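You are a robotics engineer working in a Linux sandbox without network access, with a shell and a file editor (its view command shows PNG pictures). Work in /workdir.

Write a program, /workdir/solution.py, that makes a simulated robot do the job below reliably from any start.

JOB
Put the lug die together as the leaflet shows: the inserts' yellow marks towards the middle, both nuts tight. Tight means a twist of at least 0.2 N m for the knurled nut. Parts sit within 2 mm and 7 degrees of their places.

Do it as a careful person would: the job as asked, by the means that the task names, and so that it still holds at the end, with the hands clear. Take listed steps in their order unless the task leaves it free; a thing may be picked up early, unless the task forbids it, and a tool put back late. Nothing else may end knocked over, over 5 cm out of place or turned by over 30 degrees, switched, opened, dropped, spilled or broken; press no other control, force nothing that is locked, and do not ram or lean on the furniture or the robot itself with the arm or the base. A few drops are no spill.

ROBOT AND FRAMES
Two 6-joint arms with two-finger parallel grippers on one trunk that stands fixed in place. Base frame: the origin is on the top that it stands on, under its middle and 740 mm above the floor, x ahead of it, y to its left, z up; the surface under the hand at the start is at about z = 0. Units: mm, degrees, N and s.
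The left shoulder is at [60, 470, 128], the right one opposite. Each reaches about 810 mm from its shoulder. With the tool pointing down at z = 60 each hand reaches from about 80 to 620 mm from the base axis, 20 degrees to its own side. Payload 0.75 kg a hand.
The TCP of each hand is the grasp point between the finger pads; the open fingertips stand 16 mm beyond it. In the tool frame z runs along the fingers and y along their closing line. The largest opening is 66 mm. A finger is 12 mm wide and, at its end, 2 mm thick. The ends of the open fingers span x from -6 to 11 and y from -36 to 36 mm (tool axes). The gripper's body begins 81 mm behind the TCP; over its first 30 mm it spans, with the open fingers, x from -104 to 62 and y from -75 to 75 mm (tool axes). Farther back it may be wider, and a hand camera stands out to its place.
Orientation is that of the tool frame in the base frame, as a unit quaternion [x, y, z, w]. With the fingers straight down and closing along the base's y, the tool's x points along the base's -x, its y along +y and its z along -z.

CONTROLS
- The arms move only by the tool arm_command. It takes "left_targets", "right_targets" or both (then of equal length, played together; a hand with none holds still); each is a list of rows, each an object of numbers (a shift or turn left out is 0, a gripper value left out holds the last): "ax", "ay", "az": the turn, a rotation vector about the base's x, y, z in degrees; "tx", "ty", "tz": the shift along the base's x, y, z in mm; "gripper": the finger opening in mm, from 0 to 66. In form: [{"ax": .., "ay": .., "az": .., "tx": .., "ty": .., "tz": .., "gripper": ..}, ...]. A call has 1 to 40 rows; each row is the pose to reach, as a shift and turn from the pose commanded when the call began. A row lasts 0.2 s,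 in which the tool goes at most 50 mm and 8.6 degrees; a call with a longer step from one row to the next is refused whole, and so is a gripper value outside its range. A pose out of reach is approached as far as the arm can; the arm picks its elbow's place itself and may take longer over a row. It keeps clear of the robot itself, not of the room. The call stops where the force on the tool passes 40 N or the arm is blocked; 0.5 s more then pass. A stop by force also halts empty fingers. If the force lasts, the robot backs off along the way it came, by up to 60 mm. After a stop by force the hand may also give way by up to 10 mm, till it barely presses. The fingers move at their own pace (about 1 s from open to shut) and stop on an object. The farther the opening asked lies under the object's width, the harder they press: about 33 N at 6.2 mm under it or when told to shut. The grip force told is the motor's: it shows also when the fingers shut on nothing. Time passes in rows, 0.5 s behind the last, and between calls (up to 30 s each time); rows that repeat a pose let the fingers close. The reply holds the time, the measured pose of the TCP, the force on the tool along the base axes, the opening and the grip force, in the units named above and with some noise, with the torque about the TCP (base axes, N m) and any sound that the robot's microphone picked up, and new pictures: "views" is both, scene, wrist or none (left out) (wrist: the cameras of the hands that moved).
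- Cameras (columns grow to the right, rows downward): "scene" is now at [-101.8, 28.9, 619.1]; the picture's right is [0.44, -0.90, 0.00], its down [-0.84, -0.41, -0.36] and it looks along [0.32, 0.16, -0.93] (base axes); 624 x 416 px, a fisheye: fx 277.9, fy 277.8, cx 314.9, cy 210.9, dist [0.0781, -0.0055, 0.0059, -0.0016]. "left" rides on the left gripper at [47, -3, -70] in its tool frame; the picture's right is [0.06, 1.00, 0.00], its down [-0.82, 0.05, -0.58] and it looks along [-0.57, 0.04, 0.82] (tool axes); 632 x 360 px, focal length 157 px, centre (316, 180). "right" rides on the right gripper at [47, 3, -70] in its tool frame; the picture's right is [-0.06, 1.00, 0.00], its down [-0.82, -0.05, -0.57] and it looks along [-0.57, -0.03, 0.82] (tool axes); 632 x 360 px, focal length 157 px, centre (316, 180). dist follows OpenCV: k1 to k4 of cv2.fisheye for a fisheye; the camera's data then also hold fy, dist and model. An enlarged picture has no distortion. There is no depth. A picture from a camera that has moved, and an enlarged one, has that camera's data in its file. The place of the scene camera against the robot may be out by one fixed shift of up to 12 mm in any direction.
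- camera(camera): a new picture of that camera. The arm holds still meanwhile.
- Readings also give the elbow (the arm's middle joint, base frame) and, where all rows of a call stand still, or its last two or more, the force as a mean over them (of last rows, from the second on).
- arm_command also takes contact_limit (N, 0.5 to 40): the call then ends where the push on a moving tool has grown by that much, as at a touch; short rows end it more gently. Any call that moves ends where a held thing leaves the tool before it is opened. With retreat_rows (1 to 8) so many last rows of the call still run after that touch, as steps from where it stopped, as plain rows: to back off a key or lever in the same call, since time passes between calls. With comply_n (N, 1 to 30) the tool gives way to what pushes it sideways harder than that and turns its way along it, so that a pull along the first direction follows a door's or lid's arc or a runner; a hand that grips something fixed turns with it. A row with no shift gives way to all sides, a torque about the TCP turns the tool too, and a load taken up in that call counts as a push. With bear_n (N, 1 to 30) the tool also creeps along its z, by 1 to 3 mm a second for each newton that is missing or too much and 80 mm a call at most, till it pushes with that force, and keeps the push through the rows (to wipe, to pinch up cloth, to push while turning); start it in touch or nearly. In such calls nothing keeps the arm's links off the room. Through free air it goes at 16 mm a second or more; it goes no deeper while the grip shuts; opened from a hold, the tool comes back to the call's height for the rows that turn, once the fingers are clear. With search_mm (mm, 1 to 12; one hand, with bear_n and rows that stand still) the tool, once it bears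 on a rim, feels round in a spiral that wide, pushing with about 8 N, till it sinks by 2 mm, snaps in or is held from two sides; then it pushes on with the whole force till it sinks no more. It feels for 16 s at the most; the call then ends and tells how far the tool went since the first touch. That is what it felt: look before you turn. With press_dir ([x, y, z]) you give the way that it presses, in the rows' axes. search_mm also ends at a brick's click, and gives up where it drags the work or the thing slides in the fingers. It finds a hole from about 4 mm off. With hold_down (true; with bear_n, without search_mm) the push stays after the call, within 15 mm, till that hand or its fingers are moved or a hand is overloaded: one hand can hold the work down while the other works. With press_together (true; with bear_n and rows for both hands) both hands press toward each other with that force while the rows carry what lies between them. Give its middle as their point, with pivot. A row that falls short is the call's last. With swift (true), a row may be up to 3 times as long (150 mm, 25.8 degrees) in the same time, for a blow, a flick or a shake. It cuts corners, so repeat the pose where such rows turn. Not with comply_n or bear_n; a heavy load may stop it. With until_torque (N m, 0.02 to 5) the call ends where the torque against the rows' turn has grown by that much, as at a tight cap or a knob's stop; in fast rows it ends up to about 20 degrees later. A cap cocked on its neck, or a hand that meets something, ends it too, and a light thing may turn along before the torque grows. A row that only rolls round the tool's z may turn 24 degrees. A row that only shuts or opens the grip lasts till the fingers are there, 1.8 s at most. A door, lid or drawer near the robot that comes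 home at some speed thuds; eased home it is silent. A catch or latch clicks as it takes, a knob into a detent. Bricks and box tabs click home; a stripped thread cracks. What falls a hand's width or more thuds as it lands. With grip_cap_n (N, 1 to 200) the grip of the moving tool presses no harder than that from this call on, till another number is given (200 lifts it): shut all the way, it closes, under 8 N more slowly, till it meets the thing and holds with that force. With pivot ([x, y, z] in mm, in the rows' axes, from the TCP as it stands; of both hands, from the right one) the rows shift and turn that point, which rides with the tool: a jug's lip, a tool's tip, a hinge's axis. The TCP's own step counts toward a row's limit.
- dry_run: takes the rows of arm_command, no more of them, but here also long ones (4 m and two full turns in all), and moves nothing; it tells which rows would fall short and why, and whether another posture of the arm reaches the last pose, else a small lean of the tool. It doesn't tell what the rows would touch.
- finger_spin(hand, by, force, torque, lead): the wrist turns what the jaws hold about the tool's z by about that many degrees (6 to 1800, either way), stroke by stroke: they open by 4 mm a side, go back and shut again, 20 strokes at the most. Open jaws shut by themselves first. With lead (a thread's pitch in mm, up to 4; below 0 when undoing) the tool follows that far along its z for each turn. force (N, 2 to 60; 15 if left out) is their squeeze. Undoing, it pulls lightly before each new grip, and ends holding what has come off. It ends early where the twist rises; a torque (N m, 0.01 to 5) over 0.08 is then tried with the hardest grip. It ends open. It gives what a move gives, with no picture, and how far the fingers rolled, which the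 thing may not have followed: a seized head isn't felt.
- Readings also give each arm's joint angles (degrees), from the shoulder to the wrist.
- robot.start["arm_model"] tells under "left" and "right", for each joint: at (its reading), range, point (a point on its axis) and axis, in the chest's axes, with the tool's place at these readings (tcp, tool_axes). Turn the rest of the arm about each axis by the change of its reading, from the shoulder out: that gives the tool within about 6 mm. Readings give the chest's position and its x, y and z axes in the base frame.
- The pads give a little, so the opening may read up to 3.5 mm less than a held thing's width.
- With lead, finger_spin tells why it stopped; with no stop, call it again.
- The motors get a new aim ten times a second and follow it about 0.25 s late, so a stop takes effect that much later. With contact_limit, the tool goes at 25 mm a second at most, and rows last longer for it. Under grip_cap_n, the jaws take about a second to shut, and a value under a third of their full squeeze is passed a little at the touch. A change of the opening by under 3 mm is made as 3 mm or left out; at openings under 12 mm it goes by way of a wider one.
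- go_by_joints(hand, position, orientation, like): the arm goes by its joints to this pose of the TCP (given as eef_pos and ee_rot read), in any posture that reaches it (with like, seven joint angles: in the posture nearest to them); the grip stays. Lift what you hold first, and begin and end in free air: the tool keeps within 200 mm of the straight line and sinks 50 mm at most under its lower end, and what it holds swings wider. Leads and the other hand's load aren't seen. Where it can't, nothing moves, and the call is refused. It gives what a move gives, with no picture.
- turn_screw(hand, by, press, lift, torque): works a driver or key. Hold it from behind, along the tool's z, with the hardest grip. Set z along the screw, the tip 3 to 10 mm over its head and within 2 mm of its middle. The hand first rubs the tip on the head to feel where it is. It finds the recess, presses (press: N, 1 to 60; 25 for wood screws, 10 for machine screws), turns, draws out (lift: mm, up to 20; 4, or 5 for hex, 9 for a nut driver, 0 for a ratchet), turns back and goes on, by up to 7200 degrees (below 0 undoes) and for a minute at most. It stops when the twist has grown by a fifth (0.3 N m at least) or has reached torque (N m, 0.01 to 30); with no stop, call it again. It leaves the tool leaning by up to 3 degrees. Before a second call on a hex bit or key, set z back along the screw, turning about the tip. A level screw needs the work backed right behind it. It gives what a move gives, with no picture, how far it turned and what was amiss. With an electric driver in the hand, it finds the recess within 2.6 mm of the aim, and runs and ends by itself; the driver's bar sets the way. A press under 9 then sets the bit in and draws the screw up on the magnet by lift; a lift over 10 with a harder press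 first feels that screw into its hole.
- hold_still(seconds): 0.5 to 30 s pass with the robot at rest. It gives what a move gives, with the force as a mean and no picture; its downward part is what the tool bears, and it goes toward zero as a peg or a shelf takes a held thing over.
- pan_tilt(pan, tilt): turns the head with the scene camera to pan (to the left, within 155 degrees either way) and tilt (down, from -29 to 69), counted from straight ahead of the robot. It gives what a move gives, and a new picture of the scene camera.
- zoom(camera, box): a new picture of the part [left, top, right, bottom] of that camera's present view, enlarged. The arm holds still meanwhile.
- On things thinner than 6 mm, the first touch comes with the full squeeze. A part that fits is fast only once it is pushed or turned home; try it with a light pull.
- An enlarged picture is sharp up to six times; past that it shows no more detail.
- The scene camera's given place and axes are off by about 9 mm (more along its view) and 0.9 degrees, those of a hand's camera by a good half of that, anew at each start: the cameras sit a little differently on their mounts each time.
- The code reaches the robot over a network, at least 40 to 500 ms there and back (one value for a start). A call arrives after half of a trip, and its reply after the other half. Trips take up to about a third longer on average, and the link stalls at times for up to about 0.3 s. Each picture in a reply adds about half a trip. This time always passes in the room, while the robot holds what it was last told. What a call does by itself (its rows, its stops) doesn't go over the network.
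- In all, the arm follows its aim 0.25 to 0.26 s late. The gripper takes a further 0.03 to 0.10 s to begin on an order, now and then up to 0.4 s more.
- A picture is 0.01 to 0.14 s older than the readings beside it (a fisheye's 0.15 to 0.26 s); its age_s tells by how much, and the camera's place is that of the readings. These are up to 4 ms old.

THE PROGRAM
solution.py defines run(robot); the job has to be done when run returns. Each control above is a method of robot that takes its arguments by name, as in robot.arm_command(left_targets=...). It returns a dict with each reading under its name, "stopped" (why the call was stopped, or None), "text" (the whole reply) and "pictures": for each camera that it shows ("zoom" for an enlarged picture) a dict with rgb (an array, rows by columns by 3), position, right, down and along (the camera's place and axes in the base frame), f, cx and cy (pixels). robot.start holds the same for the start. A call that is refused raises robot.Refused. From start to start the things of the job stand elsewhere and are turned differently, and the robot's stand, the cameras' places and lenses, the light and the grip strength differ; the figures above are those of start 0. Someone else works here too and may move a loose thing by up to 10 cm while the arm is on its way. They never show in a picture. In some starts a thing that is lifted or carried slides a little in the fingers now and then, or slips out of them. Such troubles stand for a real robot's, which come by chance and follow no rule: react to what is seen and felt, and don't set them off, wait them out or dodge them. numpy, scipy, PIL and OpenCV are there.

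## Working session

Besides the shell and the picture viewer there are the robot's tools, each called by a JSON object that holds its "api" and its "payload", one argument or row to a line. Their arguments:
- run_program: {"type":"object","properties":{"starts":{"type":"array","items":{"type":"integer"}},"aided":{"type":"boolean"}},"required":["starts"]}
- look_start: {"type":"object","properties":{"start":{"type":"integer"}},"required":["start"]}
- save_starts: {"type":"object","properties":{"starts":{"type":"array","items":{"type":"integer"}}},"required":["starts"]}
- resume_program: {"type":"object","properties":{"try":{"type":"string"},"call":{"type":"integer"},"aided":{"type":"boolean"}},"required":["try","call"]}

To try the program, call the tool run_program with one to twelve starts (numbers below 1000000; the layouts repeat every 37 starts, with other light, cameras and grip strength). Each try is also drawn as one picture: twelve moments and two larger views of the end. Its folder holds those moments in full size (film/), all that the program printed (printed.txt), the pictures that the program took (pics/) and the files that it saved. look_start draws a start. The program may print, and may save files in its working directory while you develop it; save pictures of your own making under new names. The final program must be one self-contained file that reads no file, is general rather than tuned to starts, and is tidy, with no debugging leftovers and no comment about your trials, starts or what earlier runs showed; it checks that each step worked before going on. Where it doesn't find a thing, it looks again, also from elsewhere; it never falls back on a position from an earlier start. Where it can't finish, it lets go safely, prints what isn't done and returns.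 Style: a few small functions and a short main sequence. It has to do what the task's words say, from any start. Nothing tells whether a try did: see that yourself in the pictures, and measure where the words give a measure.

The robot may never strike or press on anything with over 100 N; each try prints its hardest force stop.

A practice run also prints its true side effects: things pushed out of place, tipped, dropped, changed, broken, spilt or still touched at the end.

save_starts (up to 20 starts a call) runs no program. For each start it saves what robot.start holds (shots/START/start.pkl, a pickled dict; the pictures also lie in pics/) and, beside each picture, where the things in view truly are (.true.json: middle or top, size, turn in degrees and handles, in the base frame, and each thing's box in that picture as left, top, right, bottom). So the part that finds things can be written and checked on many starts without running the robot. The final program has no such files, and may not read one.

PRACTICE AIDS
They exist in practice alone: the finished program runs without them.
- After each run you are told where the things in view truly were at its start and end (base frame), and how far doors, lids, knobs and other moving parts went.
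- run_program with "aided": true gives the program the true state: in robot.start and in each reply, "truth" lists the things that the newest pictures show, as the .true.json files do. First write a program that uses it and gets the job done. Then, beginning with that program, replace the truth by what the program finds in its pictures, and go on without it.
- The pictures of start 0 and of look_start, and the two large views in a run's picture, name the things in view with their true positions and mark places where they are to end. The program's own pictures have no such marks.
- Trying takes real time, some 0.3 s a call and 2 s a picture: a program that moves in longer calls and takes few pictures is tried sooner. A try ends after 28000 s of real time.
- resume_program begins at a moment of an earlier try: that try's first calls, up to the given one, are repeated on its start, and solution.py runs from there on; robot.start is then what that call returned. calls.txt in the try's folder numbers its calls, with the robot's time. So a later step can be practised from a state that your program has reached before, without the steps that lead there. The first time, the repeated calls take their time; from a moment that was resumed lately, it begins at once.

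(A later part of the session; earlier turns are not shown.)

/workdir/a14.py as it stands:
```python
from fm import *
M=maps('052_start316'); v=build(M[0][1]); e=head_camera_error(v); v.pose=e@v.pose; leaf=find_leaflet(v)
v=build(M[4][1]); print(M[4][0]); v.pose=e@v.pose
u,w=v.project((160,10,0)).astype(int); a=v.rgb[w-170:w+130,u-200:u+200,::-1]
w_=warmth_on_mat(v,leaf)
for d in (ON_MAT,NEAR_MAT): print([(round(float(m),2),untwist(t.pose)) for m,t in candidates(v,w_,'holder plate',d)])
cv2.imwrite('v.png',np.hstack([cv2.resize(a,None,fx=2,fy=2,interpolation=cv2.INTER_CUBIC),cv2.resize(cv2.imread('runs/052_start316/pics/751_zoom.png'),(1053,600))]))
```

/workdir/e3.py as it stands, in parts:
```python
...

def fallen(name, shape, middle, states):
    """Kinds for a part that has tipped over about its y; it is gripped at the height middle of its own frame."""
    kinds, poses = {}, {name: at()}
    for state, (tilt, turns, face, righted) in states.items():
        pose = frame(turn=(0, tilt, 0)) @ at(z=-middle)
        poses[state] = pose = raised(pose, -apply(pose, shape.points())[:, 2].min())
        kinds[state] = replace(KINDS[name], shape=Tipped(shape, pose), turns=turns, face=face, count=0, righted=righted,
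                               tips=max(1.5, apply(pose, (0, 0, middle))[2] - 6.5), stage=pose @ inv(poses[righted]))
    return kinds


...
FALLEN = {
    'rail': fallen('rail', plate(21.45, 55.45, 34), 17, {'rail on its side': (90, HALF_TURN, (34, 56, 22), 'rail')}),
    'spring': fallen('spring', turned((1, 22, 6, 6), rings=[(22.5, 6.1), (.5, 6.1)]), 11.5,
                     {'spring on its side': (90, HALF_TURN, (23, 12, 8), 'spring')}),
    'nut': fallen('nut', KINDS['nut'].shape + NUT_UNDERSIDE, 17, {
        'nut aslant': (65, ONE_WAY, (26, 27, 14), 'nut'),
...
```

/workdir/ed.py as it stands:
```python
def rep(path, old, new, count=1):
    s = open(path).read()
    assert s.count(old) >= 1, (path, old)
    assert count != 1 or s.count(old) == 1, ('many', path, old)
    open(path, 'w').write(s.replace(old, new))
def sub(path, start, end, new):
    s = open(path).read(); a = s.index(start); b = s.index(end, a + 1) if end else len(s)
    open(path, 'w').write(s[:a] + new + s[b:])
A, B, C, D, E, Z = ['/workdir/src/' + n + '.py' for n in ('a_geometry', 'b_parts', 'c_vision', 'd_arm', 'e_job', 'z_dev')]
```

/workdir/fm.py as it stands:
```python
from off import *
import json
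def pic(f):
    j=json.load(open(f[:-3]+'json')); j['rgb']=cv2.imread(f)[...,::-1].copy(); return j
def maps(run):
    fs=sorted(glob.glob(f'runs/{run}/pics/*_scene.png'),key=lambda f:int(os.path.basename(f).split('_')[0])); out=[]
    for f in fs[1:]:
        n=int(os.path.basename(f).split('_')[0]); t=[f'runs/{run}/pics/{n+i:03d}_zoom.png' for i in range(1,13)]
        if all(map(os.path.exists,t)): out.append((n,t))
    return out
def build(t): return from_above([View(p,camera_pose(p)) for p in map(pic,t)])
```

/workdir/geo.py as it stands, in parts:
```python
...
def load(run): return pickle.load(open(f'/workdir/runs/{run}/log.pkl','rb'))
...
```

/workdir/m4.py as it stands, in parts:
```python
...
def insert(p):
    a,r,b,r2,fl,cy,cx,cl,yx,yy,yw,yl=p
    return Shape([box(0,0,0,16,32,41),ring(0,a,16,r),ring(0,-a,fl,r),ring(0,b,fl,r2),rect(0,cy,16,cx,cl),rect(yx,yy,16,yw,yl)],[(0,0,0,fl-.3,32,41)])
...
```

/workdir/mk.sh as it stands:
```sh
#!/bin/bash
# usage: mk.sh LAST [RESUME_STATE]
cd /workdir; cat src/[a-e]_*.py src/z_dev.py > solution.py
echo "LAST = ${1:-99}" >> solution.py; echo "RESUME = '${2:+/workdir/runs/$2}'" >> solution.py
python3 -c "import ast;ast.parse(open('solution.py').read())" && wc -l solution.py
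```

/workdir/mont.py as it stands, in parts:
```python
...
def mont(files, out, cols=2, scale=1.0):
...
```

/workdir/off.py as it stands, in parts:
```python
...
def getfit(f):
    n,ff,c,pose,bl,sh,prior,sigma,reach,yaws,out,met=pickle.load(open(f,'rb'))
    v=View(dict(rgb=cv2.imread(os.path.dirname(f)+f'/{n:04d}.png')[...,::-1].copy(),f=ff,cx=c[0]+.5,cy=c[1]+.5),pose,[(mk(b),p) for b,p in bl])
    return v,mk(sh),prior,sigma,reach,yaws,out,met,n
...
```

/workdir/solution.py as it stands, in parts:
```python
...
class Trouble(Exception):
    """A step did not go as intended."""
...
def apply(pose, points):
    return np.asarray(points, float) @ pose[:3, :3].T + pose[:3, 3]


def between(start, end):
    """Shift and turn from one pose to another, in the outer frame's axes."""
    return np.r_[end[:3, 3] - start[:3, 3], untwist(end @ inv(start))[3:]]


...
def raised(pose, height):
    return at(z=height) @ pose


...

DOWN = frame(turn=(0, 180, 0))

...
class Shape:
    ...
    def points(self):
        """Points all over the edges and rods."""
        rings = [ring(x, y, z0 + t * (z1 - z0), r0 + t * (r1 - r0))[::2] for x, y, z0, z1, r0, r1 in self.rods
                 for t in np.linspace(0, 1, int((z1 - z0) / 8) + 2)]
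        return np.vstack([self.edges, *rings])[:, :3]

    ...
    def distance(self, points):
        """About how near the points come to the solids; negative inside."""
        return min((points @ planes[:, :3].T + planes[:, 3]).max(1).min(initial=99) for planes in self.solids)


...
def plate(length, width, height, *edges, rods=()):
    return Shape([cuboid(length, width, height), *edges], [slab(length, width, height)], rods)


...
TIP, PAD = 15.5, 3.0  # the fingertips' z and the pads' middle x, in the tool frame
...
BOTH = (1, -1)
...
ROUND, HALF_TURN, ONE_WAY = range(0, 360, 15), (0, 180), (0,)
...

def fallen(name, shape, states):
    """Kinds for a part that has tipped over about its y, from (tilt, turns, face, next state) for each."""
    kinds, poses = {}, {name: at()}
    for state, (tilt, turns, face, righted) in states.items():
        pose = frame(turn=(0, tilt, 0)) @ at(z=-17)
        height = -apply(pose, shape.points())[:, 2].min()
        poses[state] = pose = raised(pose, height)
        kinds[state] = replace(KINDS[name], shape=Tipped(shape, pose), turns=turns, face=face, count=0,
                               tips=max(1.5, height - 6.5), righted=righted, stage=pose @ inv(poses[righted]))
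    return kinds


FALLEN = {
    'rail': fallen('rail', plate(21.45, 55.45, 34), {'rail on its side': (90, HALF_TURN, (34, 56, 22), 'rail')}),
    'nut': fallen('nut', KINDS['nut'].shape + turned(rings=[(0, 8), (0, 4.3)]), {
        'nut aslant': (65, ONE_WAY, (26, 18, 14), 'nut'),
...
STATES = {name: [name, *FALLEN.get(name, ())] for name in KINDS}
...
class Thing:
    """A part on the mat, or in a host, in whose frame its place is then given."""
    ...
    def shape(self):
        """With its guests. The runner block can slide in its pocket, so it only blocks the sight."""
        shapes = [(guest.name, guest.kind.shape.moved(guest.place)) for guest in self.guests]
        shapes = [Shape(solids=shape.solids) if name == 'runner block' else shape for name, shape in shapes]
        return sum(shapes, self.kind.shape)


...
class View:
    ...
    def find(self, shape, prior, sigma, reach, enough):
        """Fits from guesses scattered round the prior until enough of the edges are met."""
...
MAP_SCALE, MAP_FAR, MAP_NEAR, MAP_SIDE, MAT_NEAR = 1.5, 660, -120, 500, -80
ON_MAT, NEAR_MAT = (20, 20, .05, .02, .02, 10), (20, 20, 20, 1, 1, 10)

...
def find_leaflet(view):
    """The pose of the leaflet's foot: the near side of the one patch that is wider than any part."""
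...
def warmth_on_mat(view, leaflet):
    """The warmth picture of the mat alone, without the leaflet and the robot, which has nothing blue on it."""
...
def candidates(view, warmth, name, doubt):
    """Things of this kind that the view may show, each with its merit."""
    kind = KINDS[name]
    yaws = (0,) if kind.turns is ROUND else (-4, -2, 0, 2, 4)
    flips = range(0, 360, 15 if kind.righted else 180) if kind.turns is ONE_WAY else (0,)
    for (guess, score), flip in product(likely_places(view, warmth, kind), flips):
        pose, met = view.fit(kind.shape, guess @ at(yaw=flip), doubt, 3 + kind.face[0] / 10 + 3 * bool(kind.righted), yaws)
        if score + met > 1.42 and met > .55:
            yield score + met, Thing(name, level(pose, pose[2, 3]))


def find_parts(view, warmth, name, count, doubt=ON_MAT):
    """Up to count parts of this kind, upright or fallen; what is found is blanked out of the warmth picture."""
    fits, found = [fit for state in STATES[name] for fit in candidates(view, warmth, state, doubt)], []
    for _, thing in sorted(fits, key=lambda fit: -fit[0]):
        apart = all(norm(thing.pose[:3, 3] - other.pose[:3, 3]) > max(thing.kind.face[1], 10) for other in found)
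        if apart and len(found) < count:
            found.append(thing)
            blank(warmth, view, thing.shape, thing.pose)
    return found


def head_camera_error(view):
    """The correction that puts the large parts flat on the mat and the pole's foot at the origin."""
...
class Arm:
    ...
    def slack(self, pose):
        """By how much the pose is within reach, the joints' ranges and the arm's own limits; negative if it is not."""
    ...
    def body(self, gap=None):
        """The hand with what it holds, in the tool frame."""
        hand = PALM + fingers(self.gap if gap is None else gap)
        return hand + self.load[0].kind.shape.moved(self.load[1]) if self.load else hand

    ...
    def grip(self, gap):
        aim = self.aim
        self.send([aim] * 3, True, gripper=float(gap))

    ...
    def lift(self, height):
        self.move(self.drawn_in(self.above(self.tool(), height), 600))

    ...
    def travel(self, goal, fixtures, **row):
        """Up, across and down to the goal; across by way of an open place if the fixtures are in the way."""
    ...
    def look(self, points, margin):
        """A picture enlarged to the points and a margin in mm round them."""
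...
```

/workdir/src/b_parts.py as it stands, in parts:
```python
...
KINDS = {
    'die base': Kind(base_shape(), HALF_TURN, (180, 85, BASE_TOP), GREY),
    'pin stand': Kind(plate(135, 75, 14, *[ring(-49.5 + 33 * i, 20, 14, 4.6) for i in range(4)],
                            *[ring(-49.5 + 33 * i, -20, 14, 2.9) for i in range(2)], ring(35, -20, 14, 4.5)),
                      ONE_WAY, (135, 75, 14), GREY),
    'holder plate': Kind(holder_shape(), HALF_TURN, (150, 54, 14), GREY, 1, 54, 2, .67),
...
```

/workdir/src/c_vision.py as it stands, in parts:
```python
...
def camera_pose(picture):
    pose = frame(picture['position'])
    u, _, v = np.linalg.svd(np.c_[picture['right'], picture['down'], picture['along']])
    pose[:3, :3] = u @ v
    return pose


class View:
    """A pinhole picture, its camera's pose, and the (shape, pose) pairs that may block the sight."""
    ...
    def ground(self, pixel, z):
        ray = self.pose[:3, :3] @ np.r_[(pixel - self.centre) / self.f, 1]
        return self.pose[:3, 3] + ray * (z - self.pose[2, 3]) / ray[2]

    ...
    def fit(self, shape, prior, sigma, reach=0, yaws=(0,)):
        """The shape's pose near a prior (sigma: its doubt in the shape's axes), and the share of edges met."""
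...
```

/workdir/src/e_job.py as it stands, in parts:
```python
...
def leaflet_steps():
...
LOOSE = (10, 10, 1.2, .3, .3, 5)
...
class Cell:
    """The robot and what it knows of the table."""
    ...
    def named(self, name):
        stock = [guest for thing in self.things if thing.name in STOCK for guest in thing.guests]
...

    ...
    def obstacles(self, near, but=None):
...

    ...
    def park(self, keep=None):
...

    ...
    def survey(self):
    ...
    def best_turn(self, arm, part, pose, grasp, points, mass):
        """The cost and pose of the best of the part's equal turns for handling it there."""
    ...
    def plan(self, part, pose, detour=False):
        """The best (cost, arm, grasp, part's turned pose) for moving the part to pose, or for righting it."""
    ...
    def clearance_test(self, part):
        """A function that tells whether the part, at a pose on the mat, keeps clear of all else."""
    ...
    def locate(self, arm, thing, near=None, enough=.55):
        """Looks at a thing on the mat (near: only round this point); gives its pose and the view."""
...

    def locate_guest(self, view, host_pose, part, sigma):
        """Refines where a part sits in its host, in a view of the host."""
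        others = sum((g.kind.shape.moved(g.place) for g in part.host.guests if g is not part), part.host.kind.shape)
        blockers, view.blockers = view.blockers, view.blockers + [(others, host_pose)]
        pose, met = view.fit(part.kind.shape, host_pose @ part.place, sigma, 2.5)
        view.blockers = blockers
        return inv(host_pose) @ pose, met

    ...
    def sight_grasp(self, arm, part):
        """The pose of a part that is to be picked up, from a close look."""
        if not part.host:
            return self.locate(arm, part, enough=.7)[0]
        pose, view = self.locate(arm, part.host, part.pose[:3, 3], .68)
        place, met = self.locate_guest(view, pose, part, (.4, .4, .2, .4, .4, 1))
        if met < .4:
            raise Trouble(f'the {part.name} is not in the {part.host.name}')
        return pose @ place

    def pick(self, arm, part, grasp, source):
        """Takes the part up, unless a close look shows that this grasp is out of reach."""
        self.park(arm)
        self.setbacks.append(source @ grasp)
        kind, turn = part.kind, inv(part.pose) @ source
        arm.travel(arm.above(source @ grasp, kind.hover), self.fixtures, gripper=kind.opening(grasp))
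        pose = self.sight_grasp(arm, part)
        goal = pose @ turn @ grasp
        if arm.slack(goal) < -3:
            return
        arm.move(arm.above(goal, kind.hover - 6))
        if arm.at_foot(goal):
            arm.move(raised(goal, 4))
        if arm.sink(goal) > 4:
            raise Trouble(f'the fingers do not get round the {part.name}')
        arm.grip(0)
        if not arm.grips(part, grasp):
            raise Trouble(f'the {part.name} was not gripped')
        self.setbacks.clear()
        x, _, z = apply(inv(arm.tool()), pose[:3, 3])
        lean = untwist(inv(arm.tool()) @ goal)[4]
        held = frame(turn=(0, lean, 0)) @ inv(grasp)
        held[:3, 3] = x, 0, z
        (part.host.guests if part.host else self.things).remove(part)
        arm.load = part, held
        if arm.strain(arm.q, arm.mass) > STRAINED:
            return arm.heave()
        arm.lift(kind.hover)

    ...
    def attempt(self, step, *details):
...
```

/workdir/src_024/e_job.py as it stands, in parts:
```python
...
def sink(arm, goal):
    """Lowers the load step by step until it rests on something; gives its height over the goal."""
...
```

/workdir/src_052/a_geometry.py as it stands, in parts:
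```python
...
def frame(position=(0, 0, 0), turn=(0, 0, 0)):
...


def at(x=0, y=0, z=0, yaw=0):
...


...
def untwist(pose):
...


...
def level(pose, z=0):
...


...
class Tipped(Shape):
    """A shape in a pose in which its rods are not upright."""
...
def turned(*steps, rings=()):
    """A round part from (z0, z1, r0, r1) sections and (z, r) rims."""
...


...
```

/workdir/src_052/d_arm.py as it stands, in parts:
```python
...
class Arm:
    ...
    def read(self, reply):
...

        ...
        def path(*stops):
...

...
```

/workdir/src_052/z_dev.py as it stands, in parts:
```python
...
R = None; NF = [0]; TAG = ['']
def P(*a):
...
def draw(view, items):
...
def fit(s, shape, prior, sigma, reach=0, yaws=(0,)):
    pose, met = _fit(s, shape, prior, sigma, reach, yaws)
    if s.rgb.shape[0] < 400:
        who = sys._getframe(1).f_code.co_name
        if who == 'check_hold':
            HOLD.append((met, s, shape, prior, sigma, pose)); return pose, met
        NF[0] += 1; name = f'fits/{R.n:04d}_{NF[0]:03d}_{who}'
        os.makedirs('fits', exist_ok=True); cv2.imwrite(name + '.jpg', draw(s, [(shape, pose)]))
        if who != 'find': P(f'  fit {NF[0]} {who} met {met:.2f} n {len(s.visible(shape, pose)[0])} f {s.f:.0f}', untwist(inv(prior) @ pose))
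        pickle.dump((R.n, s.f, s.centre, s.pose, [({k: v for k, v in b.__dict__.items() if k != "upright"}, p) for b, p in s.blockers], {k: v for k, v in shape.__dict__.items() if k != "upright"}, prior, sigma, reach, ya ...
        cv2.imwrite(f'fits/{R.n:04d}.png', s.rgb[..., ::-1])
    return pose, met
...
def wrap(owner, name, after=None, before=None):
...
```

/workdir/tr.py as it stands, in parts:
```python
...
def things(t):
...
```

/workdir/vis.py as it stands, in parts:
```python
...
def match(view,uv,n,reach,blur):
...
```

View /workdir/v.png

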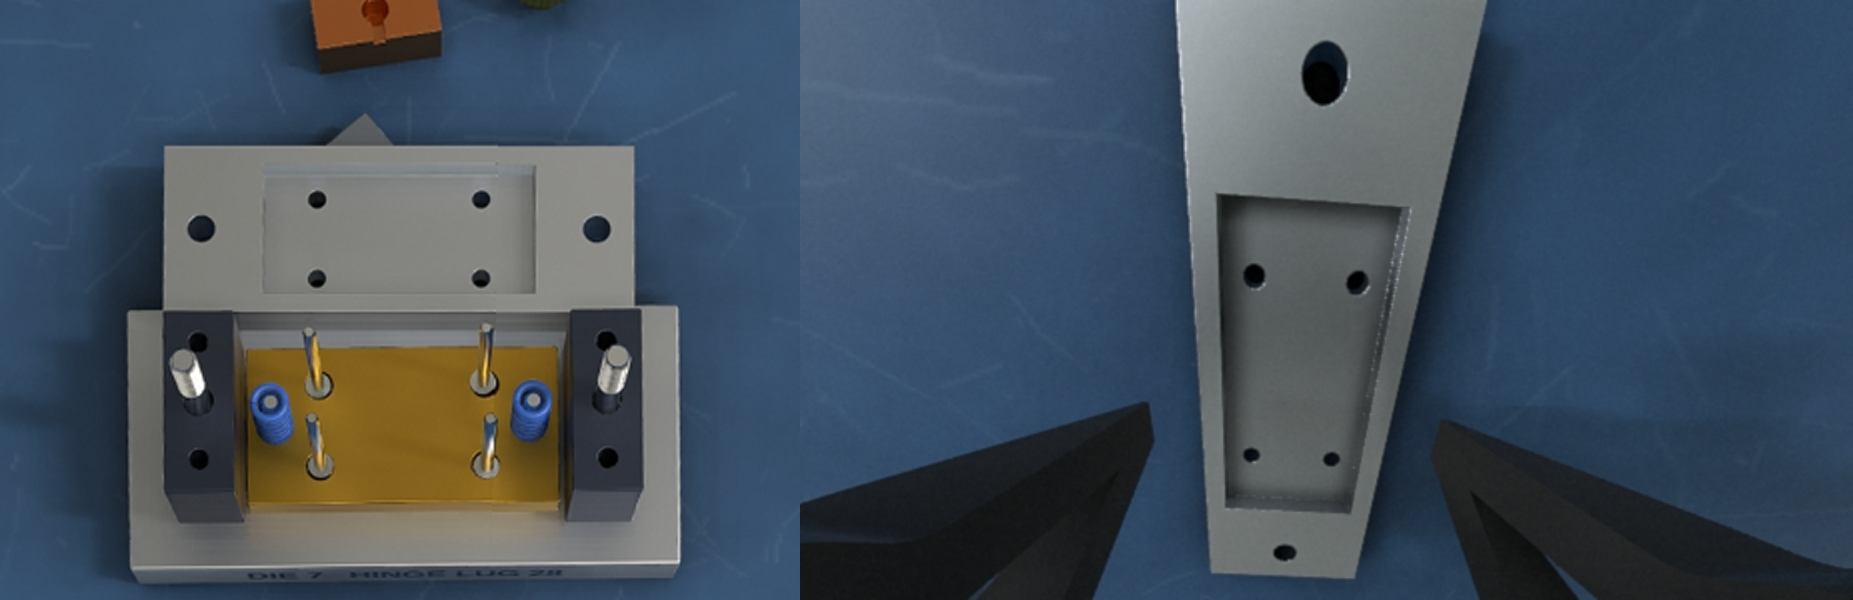

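```bash
cd /workdir && cat > a15.py <<'E'
from fm import *
import re
def tipped(shape):
    pose=frame((0,0,6.1),(0,90,0))@at(z=-11.5); return Tipped(shape,pose)
A_=tipped(turned((1,22,6,6),rings=[(22.5,6.1),(.5,6.1)]))
B_=tipped(turned((.5,22.5,5.8,5.8),rings=[(z,6) for z in (.3,4.3,7.9,11.5,15.1,18.7,22.7)]))
C_=tipped(turned((.5,22.5,5.7,5.7),rings=[(22.7,5.8),(.3,5.8)]))
UP=KINDS['spring'].shape
def best(v,pose,shape,yaws):
    return max((v.fit(shape,pose@at(yaw=y),(10,10,1.2,.3,.3,8),12) for y in yaws),key=lambda f:f[1])
ims=[]
def row(tag,v,pose,show=False):
    f=[best(v,pose,UP,(0,))]+[best(v,pose,s,range(0,180,20)) for s in (A_,B_,C_)]
    print(tag,' '.join('%.2f'%m for _,m in f),' yaw',[int(untwist(p)[5]) for p,_ in f[1:]],flush=True)
    if show: ims.append(cv2.resize(draw(v,[(B_,f[2][0])]),(474,270)))
k=0
for run in sorted(glob.glob('runs/049_start*'))[:8]:
    if not os.path.exists(run+'/dev.txt'): continue
    L=open(run+'/dev.txt').read().split('\n')
    for i,l in enumerate(L):
        if 'PICK' in l and 'spring' in l:
            m=re.match(r'\[(\d+)\]\s+fit (\d+)',L[i+1]); v,sh,prior,*_,out,met,n=getfit(f'{run}/fits/{int(m[1]):04d}_{int(m[2]):03d}_locate.pkl'); row('upright',v,level(out))
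fs=sorted(int(os.path.basename(f).split('_')[0]) for f in glob.glob('runs/052_start309/pics/*_zoom.png'))
for n in fs:
    if n>590 and n-1 not in fs and not os.path.exists(f'runs/052_start309/pics/{n-1}_scene.png'):
        p=pic(f'runs/052_start309/pics/{n}_zoom.png'); v=View(p,camera_pose(p)); im=p['rgb'].astype(float)+8; w=np.log(im[...,0]/im[...,2]); m=w<np.median(w)-.25
        if m.sum()<500: continue
        c=np.median(np.argwhere(m),0)[::-1]; g=v.ground(c,6); row(f'lying {n}',v,at(g[0],g[1]),True)
mont(ims[:12],'v.png',4,.8)
E
python3 a15.py
```

```text
upright 0.96 0.42 0.39 0.49  yaw [165, 60, 147]
upright 0.91 0.46 0.50 0.44  yaw [140, 151, 140]
upright 0.75 0.40 0.41 0.47  yaw [66, 65, 156]
upright 0.76 0.46 0.42 0.47  yaw [71, 69, 141]
upright 0.85 0.39 0.35 0.36  yaw [21, 115, 99]
upright 0.91 0.41 0.44 0.47  yaw [156, 56, 156]
upright 0.91 0.44 0.45 0.49  yaw [84, 95, 82]
upright 0.94 0.41 0.38 0.40  yaw [118, 40, 118]
upright 0.90 0.57 0.53 0.64  yaw [101, 109, 100]
upright 0.94 0.44 0.36 0.35  yaw [7, 98, 34]
upright 0.97 0.64 0.52 0.59  yaw [118, 117, 117]
upright 0.94 0.63 0.53 0.60  yaw [84, 93, 84]
upright 0.87 0.39 0.36 0.39  yaw [74, 104, 16]
upright 0.92 0.37 0.25 0.39  yaw [77, -1, 77]
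lying 597 0.42 0.60 0.48 0.58  yaw [23, 24, 24]
lying 633 0.36 0.63 0.51 0.54  yaw [23, 19, 25]
lying 682 0.40 0.51 0.52 0.55  yaw [22, 25, 20]
lying 706 0.46 0.57 0.54 0.57  yaw [21, 22, 21]
lying 743 0.38 0.73 0.66 0.60  yaw [22, 21, 21]
lying 792 0.97 0.43 0.34 0.44  yaw [145, 55, -16]
lying 807 0.42 0.54 0.36 0.53  yaw [15, 100, 14]
lying 829 0.69 0.49 0.40 0.48  yaw [-3, 84, -5]
lying 844 0.57 0.70 0.73 0.73  yaw [21, 23, 22]
lying 852 0.32 0.61 0.49 0.63  yaw [14, 19, 14]
lying 909 0.54 0.70 0.68 0.67  yaw [17, 18, 18]
lying 916 0.37 0.60 0.71 0.53  yaw [15, 14, 15]
lying 955 0.43 0.55 0.44 0.60  yaw [14, 22, 14]
lying 988 0.56 0.44 0.54 0.48  yaw [18, 19, 18]
lying 1037 0.51 0.48 0.57 0.48  yaw [19, 22, 20]
lying 1061 0.51 0.53 0.43 0.46  yaw [22, 4, 21]
lying 1098 0.44 0.53 0.61 0.57  yaw [20, 20, 21]
```

View /workdir/v.png

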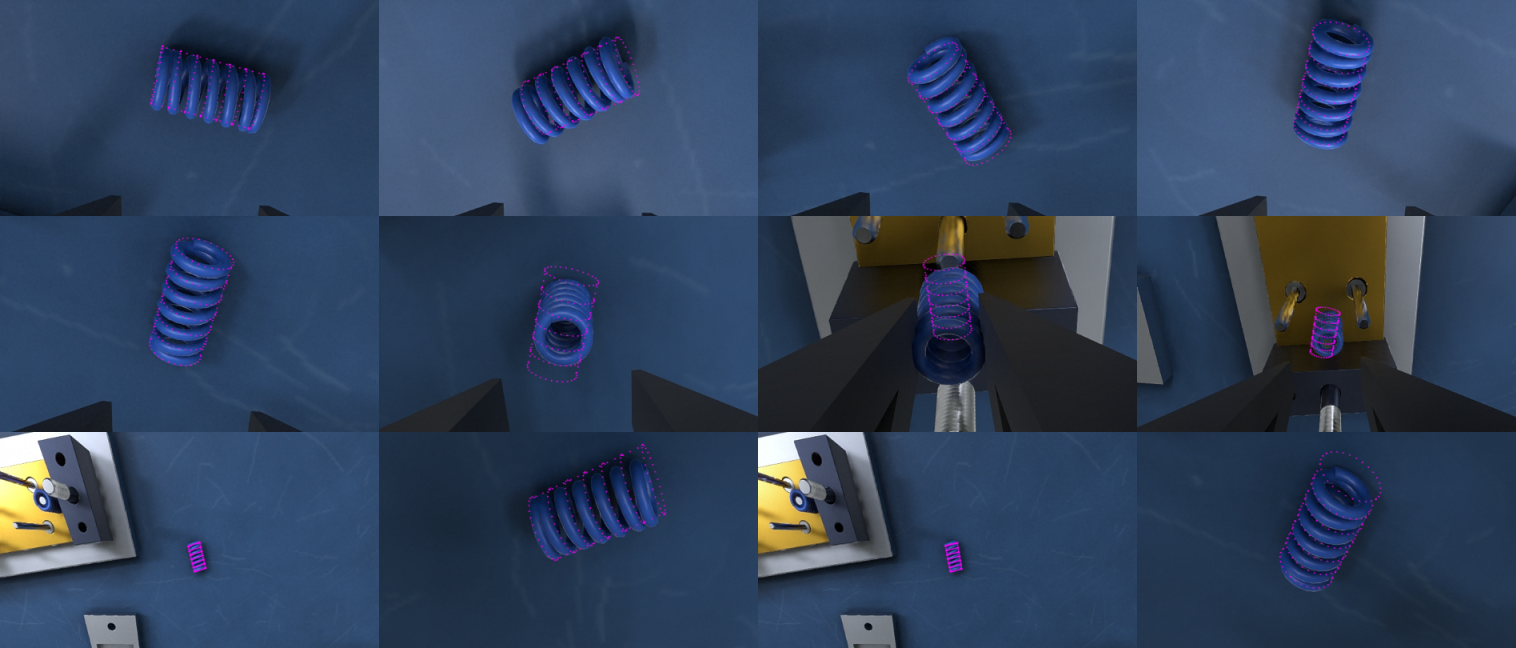

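```bash
cd /workdir && cat > e7.py <<'E'
from ed import *
rep(B,'''def fallen(name, shape, states):
    """Kinds for a part that has tipped over about its y, from (tilt, turns, face, next state) for each."""''','''def fallen(name, shape, middle, states):
    """Kinds for a part tipped over about its y and gripped at middle on its z, from (tilt, turns, face, next state)."""''')
rep(B,"@ at(z=-17)\n","@ at(z=-middle)\n")
rep(B,"""plate(21.45, 55.45, 34), {'rail on its side': (90, HALF_TURN, (34, 56, 22), 'rail')}),
""","""plate(21.45, 55.45, 34), 17, {'rail on its side': (90, HALF_TURN, (34, 56, 22), 'rail')}),
    'spring': fallen('spring', turned((1, 22, 6, 6), rings=[(22.5, 6.1), (.5, 6.1)]), 11.5, {
        'spring on its side': (90, HALF_TURN, (23, 12, 8), 'spring')}),
""")
rep(B,"(0, 4.3)]), {","(0, 4.3)]), 17, {")
rep(A,'''DOWN = frame(''','''def lies_flat(pose):
    return pose[2, 3] < 5 and pose[2, 2] > .995


DOWN = frame(''')
rep(C,"ON_MAT, NEAR_MAT = (20, 20, .05, .02, .02, 10), (20, 20, 20, 1, 1, 10)","ON_MAT, NEAR_MAT, PROPPED = (20, 20, .05, .02, .02, 10), (20, 20, 20, 1, 1, 10), (15, 15, 12, 10, 10, 8)")
rep(C,"yield score + met, Thing(name, level(pose, pose[2, 3]))","yield score + met - .12 * bool(kind.righted or doubt is PROPPED), Thing(name, pose)")
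rep(C,'''"""Up to count parts of this kind, upright or fallen; what is found is blanked out of the warmth picture."""''','''"""Up to count parts of this kind, upright, fallen or propped; they are blanked out of the warmth picture."""''')
rep(C,'''doubt)], []
    for _, thing in sorted''','''doubt)], []
    if KINDS[name].mass and doubt is ON_MAT:
        fits += [fit for fit in candidates(view, warmth, name, PROPPED) if not lies_flat(fit[1].pose)]
    for _, thing in sorted''')
rep(E,'''    def locate_guest(self''','''    def inspect(self, arm, part):
        """The pose of a loose part from a close look, which may show that it lies otherwise than it seemed."""
        flat, fits = lies_flat(part.pose), []
        if flat and not part.kind.righted:
            with suppress(Trouble):
                return self.locate(arm, part, enough=.7)[0]
        view = arm.look(apply(part.pose, part.shape.points()), 20)
        for name, yaw in product(next(names for names in STATES.values() if part.name in names), range(-160, 181, 20)):
            if abs(yaw) * len(KINDS[name].turns) <= 180 and flat:
                fits.append((*view.fit(KINDS[name].shape, level(part.pose) @ at(yaw=yaw), LOOSE, 15), name))
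        if part.kind.mass and not part.kind.righted:
            fits.append((*view.find(part.shape, part.pose, PROPPED, 15, .8), part.name))
        pose, met, name = max(fits, key=lambda fit: fit[1])
        if met < .55:
            raise Trouble(f'the {part.name} is not where it was')
        part.name, part.kind, part.place = name, KINDS[name], pose
        return pose

    def locate_guest(self''')
rep(E,"            return self.locate(arm, part, enough=.7)[0]\n        pose, view = self.locate(arm, part.host","            return self.inspect(arm, part)\n        pose, view = self.locate(arm, part.host")
rep(E,'''"""Takes the part up, unless a close look shows that this grasp is out of reach."""''','''"""Takes the part up, unless a close look shows that it needs another grasp."""''')
rep(E,"        if arm.slack(goal) < -3:\n","        if part.kind is not kind or norm(between(source @ grasp, goal)[3:]) > 15 or arm.slack(goal) < -3:\n")
E
python3 e7.py; grep -n "def inspect" -A22 src/e_job.py | head -5; cat > x13.py <<'E'

def truth_of(word):
    truth = getattr(R, 'truth', []); truth = truth.get('things', []) if isinstance(truth, dict) else truth
    return [(t.get('centre'), t.get('yaw'), t.get('tilt')) for t in truth if word in str(t.get('name'))]
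def report(cell, name):
    cell.survey(); P('  now', [(t.name, untwist(t.pose).round().tolist()) for t in cell.things if t.name in STATES[name]], truth_of(name))
def tip_spring(cell, rng):
    import dataclasses
    best = []
    for part in cell.named('spring'):
        kind = part.kind; grasps = [(0, at(z=11) @ frame(turn=(0, s * 45, 0)) @ DOWN @ at(-PAD, 0, -TIP)) for s in BOTH]
        part.kind = dataclasses.replace(kind); part.kind.grasps = lambda detour: grasps
        best.append((cell.plan(part, part.pose), part)); part.kind = kind
    (_, arm, *how), part = min(best, key=lambda b: b[0][0])
    cell.pick(arm, part, *how); clear = cell.clearance_test(Thing('insert', at())); held = arm.load[1]
    for _ in range(3000):
        spot = at(rng.uniform(120, 450), rng.uniform(-330, 330), 0, rng.uniform(0, 360))
        tool = min((spot @ at(z=12) @ DOWN @ frame(turn=(0, s * 43, 0)) @ at(-PAD, 0, -TIP) for s in BOTH), key=lambda t: abs((t @ held)[2, 2]))
        if clear(spot) and min(arm.slack(tool), arm.slack(raised(tool, 60))) > 10 and arm.body(40).distance(apply(inv(tool), cell.obstacles(tool))) > 10: break
    arm.travel(raised(tool, 30), cell.fixtures); arm.sink(tool); P('DROP spring'); arm.load = None; arm.grip(24); arm.lift(40)
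    report(cell, 'spring')
def prop(cell, name, rng):
    part = cell.named(name)[0]
    for _ in range(300):
        under = cell.base if rng.random() < .6 else rng.choice(cell.named('insert') + cell.named('runner block'))
        if under is cell.base: pose = under.pose @ at(rng.uniform(-50, 50), rng.choice(BOTH) * rng.uniform(62, 72), 30, rng.uniform(-12, 12))
        else: pose = under.pose @ at(yaw=rng.uniform(0, 360)) @ at(rng.uniform(15, part.kind.face[0] / 2), rng.uniform(-20, 20), 30)
        others = Cell.__new__(Cell); others.things, others.standing = [t for t in cell.things if t is not under], cell.standing
        if others.clearance_test(part)(pose):
            cost, arm, grasp, source = cell.plan(part, raised(pose, 25))
            if cost < 25: break
    cell.pick(arm, part, grasp, source); held = arm.load[1]; pose = raised(pose, 25)
    target = cell.best_turn(arm, part, pose, inv(held), cell.obstacles(pose), arm.mass)[1]
    arm.travel(target @ inv(held), cell.fixtures); P('DROP', name, 'on', under.name); arm.load = None; arm.grip(66); arm.lift(40)
    report(cell, name)
wrap(Cell, 'put_down', lambda o, n, c, arm, *a: P('  put', c.things[-1].name, untwist(c.things[-1].pose)[[0, 1, 5]]))
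wrap(Cell, 'inspect', lambda o, n, c, arm, part: P('  INSPECT', part.name, untwist(o).round(1), truth_of(part.name.split()[0])))
def experiment(R):
    start = int(os.getcwd().split('start')[-1]); cell = Cell(R); cell.attempt(cell.survey); seats = leaflet_steps(); rng = np.random.default_rng(start)
    def step(*a):
        try: cell.attempt(*a); return True
        except Exception: P(traceback.format_exc()[-300:])
    for arm in cell.arms: cell.attempt(cell.calibrate, arm)
    if start % 2:
        step(cell.fill, seats[0]); step(cell.fill, seats[1]); step(prop, cell, 'ejector plate', rng); P('RESULT ejector', step(cell.fill, seats[2]))
        step(prop, cell, 'holder plate', rng); P('RESULT holder', step(cell.fill, seats[9]))
    else:
        step(cell.fill, seats[0]); step(cell.fill, seats[1]); step(cell.fill, seats[2])
        step(tip_spring, cell, rng)
        if len(cell.named('spring')) == 1: step(tip_spring, cell, rng)
        for seat in seats[7:9]: P('RESULT spring', step(cell.fill, seat))
    cell.park()
E
sed -i "s/if who != 'find': P(/if who not in ('find', 'inspect'): P(/" src/z_dev.py; python3 - <<'E'
from ed import *
rep(Z,"        NF[0] += 1; name = f'fits/{R.n:04d}_{NF[0]:03d}_{who}'\n","        if who == 'inspect' and met < .45: return pose, met\n        NF[0] += 1; name = f'fits/{R.n:04d}_{NF[0]:03d}_{who}'\n")
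rep(Z,"if who not in ('find', 'inspect'): P(","if who != 'find': P(")
E
./mk.sh 0 && cat x13.py >> solution.py; python3 a14.py; python3 - <<'E'
import sys; sys.path.insert(0,'/workdir')
import os; os.chdir('/workdir')
from fm import *
for run,name,ks in (('052_start316','holder plate',(4,5,6)),('052_start309','spring',(1,2,3,4))):
    M=maps(run); v=build(M[0][1]); e=head_camera_error(v); v.pose=e@v.pose; leaf=find_leaflet(v)
    for k in ks:
        v=build(M[k][1]); v.pose=e@v.pose; w=warmth_on_mat(v,leaf)
        print(M[k][0],[(t.name,untwist(t.pose).round().tolist()) for t in find_parts(v,w,name,KINDS[name].count)])
E
```

```text
251:    def inspect(self, arm, part):
252-        """The pose of a loose part from a close look, which may show that it lies otherwise than it seemed."""
253-        flat, fits = lies_flat(part.pose), []
254-        if flat and not part.kind.righted:
255-            with suppress(Trouble):
1762 solution.py
772
[]
[(1.56, array([183.3 ,  10.34,  18.35,   1.75,   1.57,  89.88]))]
772 [('holder plate', [183.0, 10.0, 19.0, 2.0, 2.0, 90.0])]
785 [('holder plate', [184.0, 11.0, 19.0, 2.0, 2.0, 90.0])]
798 [('holder plate', [182.0, 10.0, 18.0, 2.0, 2.0, 90.0])]
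555 [('spring', [129.0, -150.0, -0.0, -0.0, -0.0, 0.0]), ('spring on its side', [254.0, 127.0, -0.0, -0.0, 0.0, 20.0])]
568 [('spring', [131.0, -149.0, -0.0, -0.0, -0.0, 0.0]), ('spring on its side', [255.0, 128.0, -0.0, -0.0, 0.0, 20.0])]
581 [('spring', [128.0, -151.0, -0.0, -0.0, -0.0, 0.0]), ('spring on its side', [252.0, 125.0, -0.0, -0.0, 0.0, 20.0])]
604 [('spring', [129.0, -150.0, -0.0, -0.0, -0.0, 0.0]), ('spring on its side', [254.0, 127.0, -0.0, -0.0, 0.0, 19.0])]
```

```bash
cd /workdir && python3 - <<'E'
from ed import *
sub(E,"        flat, fits = lies_flat(part.pose), []\n","        part.name, part.kind, part.place = name",'''        if lies_flat(part.pose) and not part.kind.righted:
            with suppress(Trouble):
                return self.locate(arm, part, enough=.7)[0]
        view = arm.look(apply(part.pose, part.shape.points()), 20)
        states = next(names for names in STATES.values() if part.name in names)
        fits = [(*view.fit(KINDS[name].shape, level(part.pose) @ at(yaw=yaw), LOOSE, 15), name)
                for name, yaw in product(states, range(-160, 181, 20)) if abs(yaw) * len(KINDS[name].turns) <= 180]
        if not lies_flat(part.pose):
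            fits.append((*view.find(part.shape, part.pose, PROPPED, 15, .8), part.name))
        pose, met, name = max(fits, key=lambda fit: fit[1])
        if met < (.68 if KINDS[name].mass else .55):
            raise Trouble(f'the {part.name} is not where it was')
''')
rep(Z,"if who == 'inspect' and met < .45","if who in ('inspect', '<listcomp>') and met < .5")
E
./mk.sh 0 && cat x13.py >> solution.py
```

```text
1761 solution.py
```

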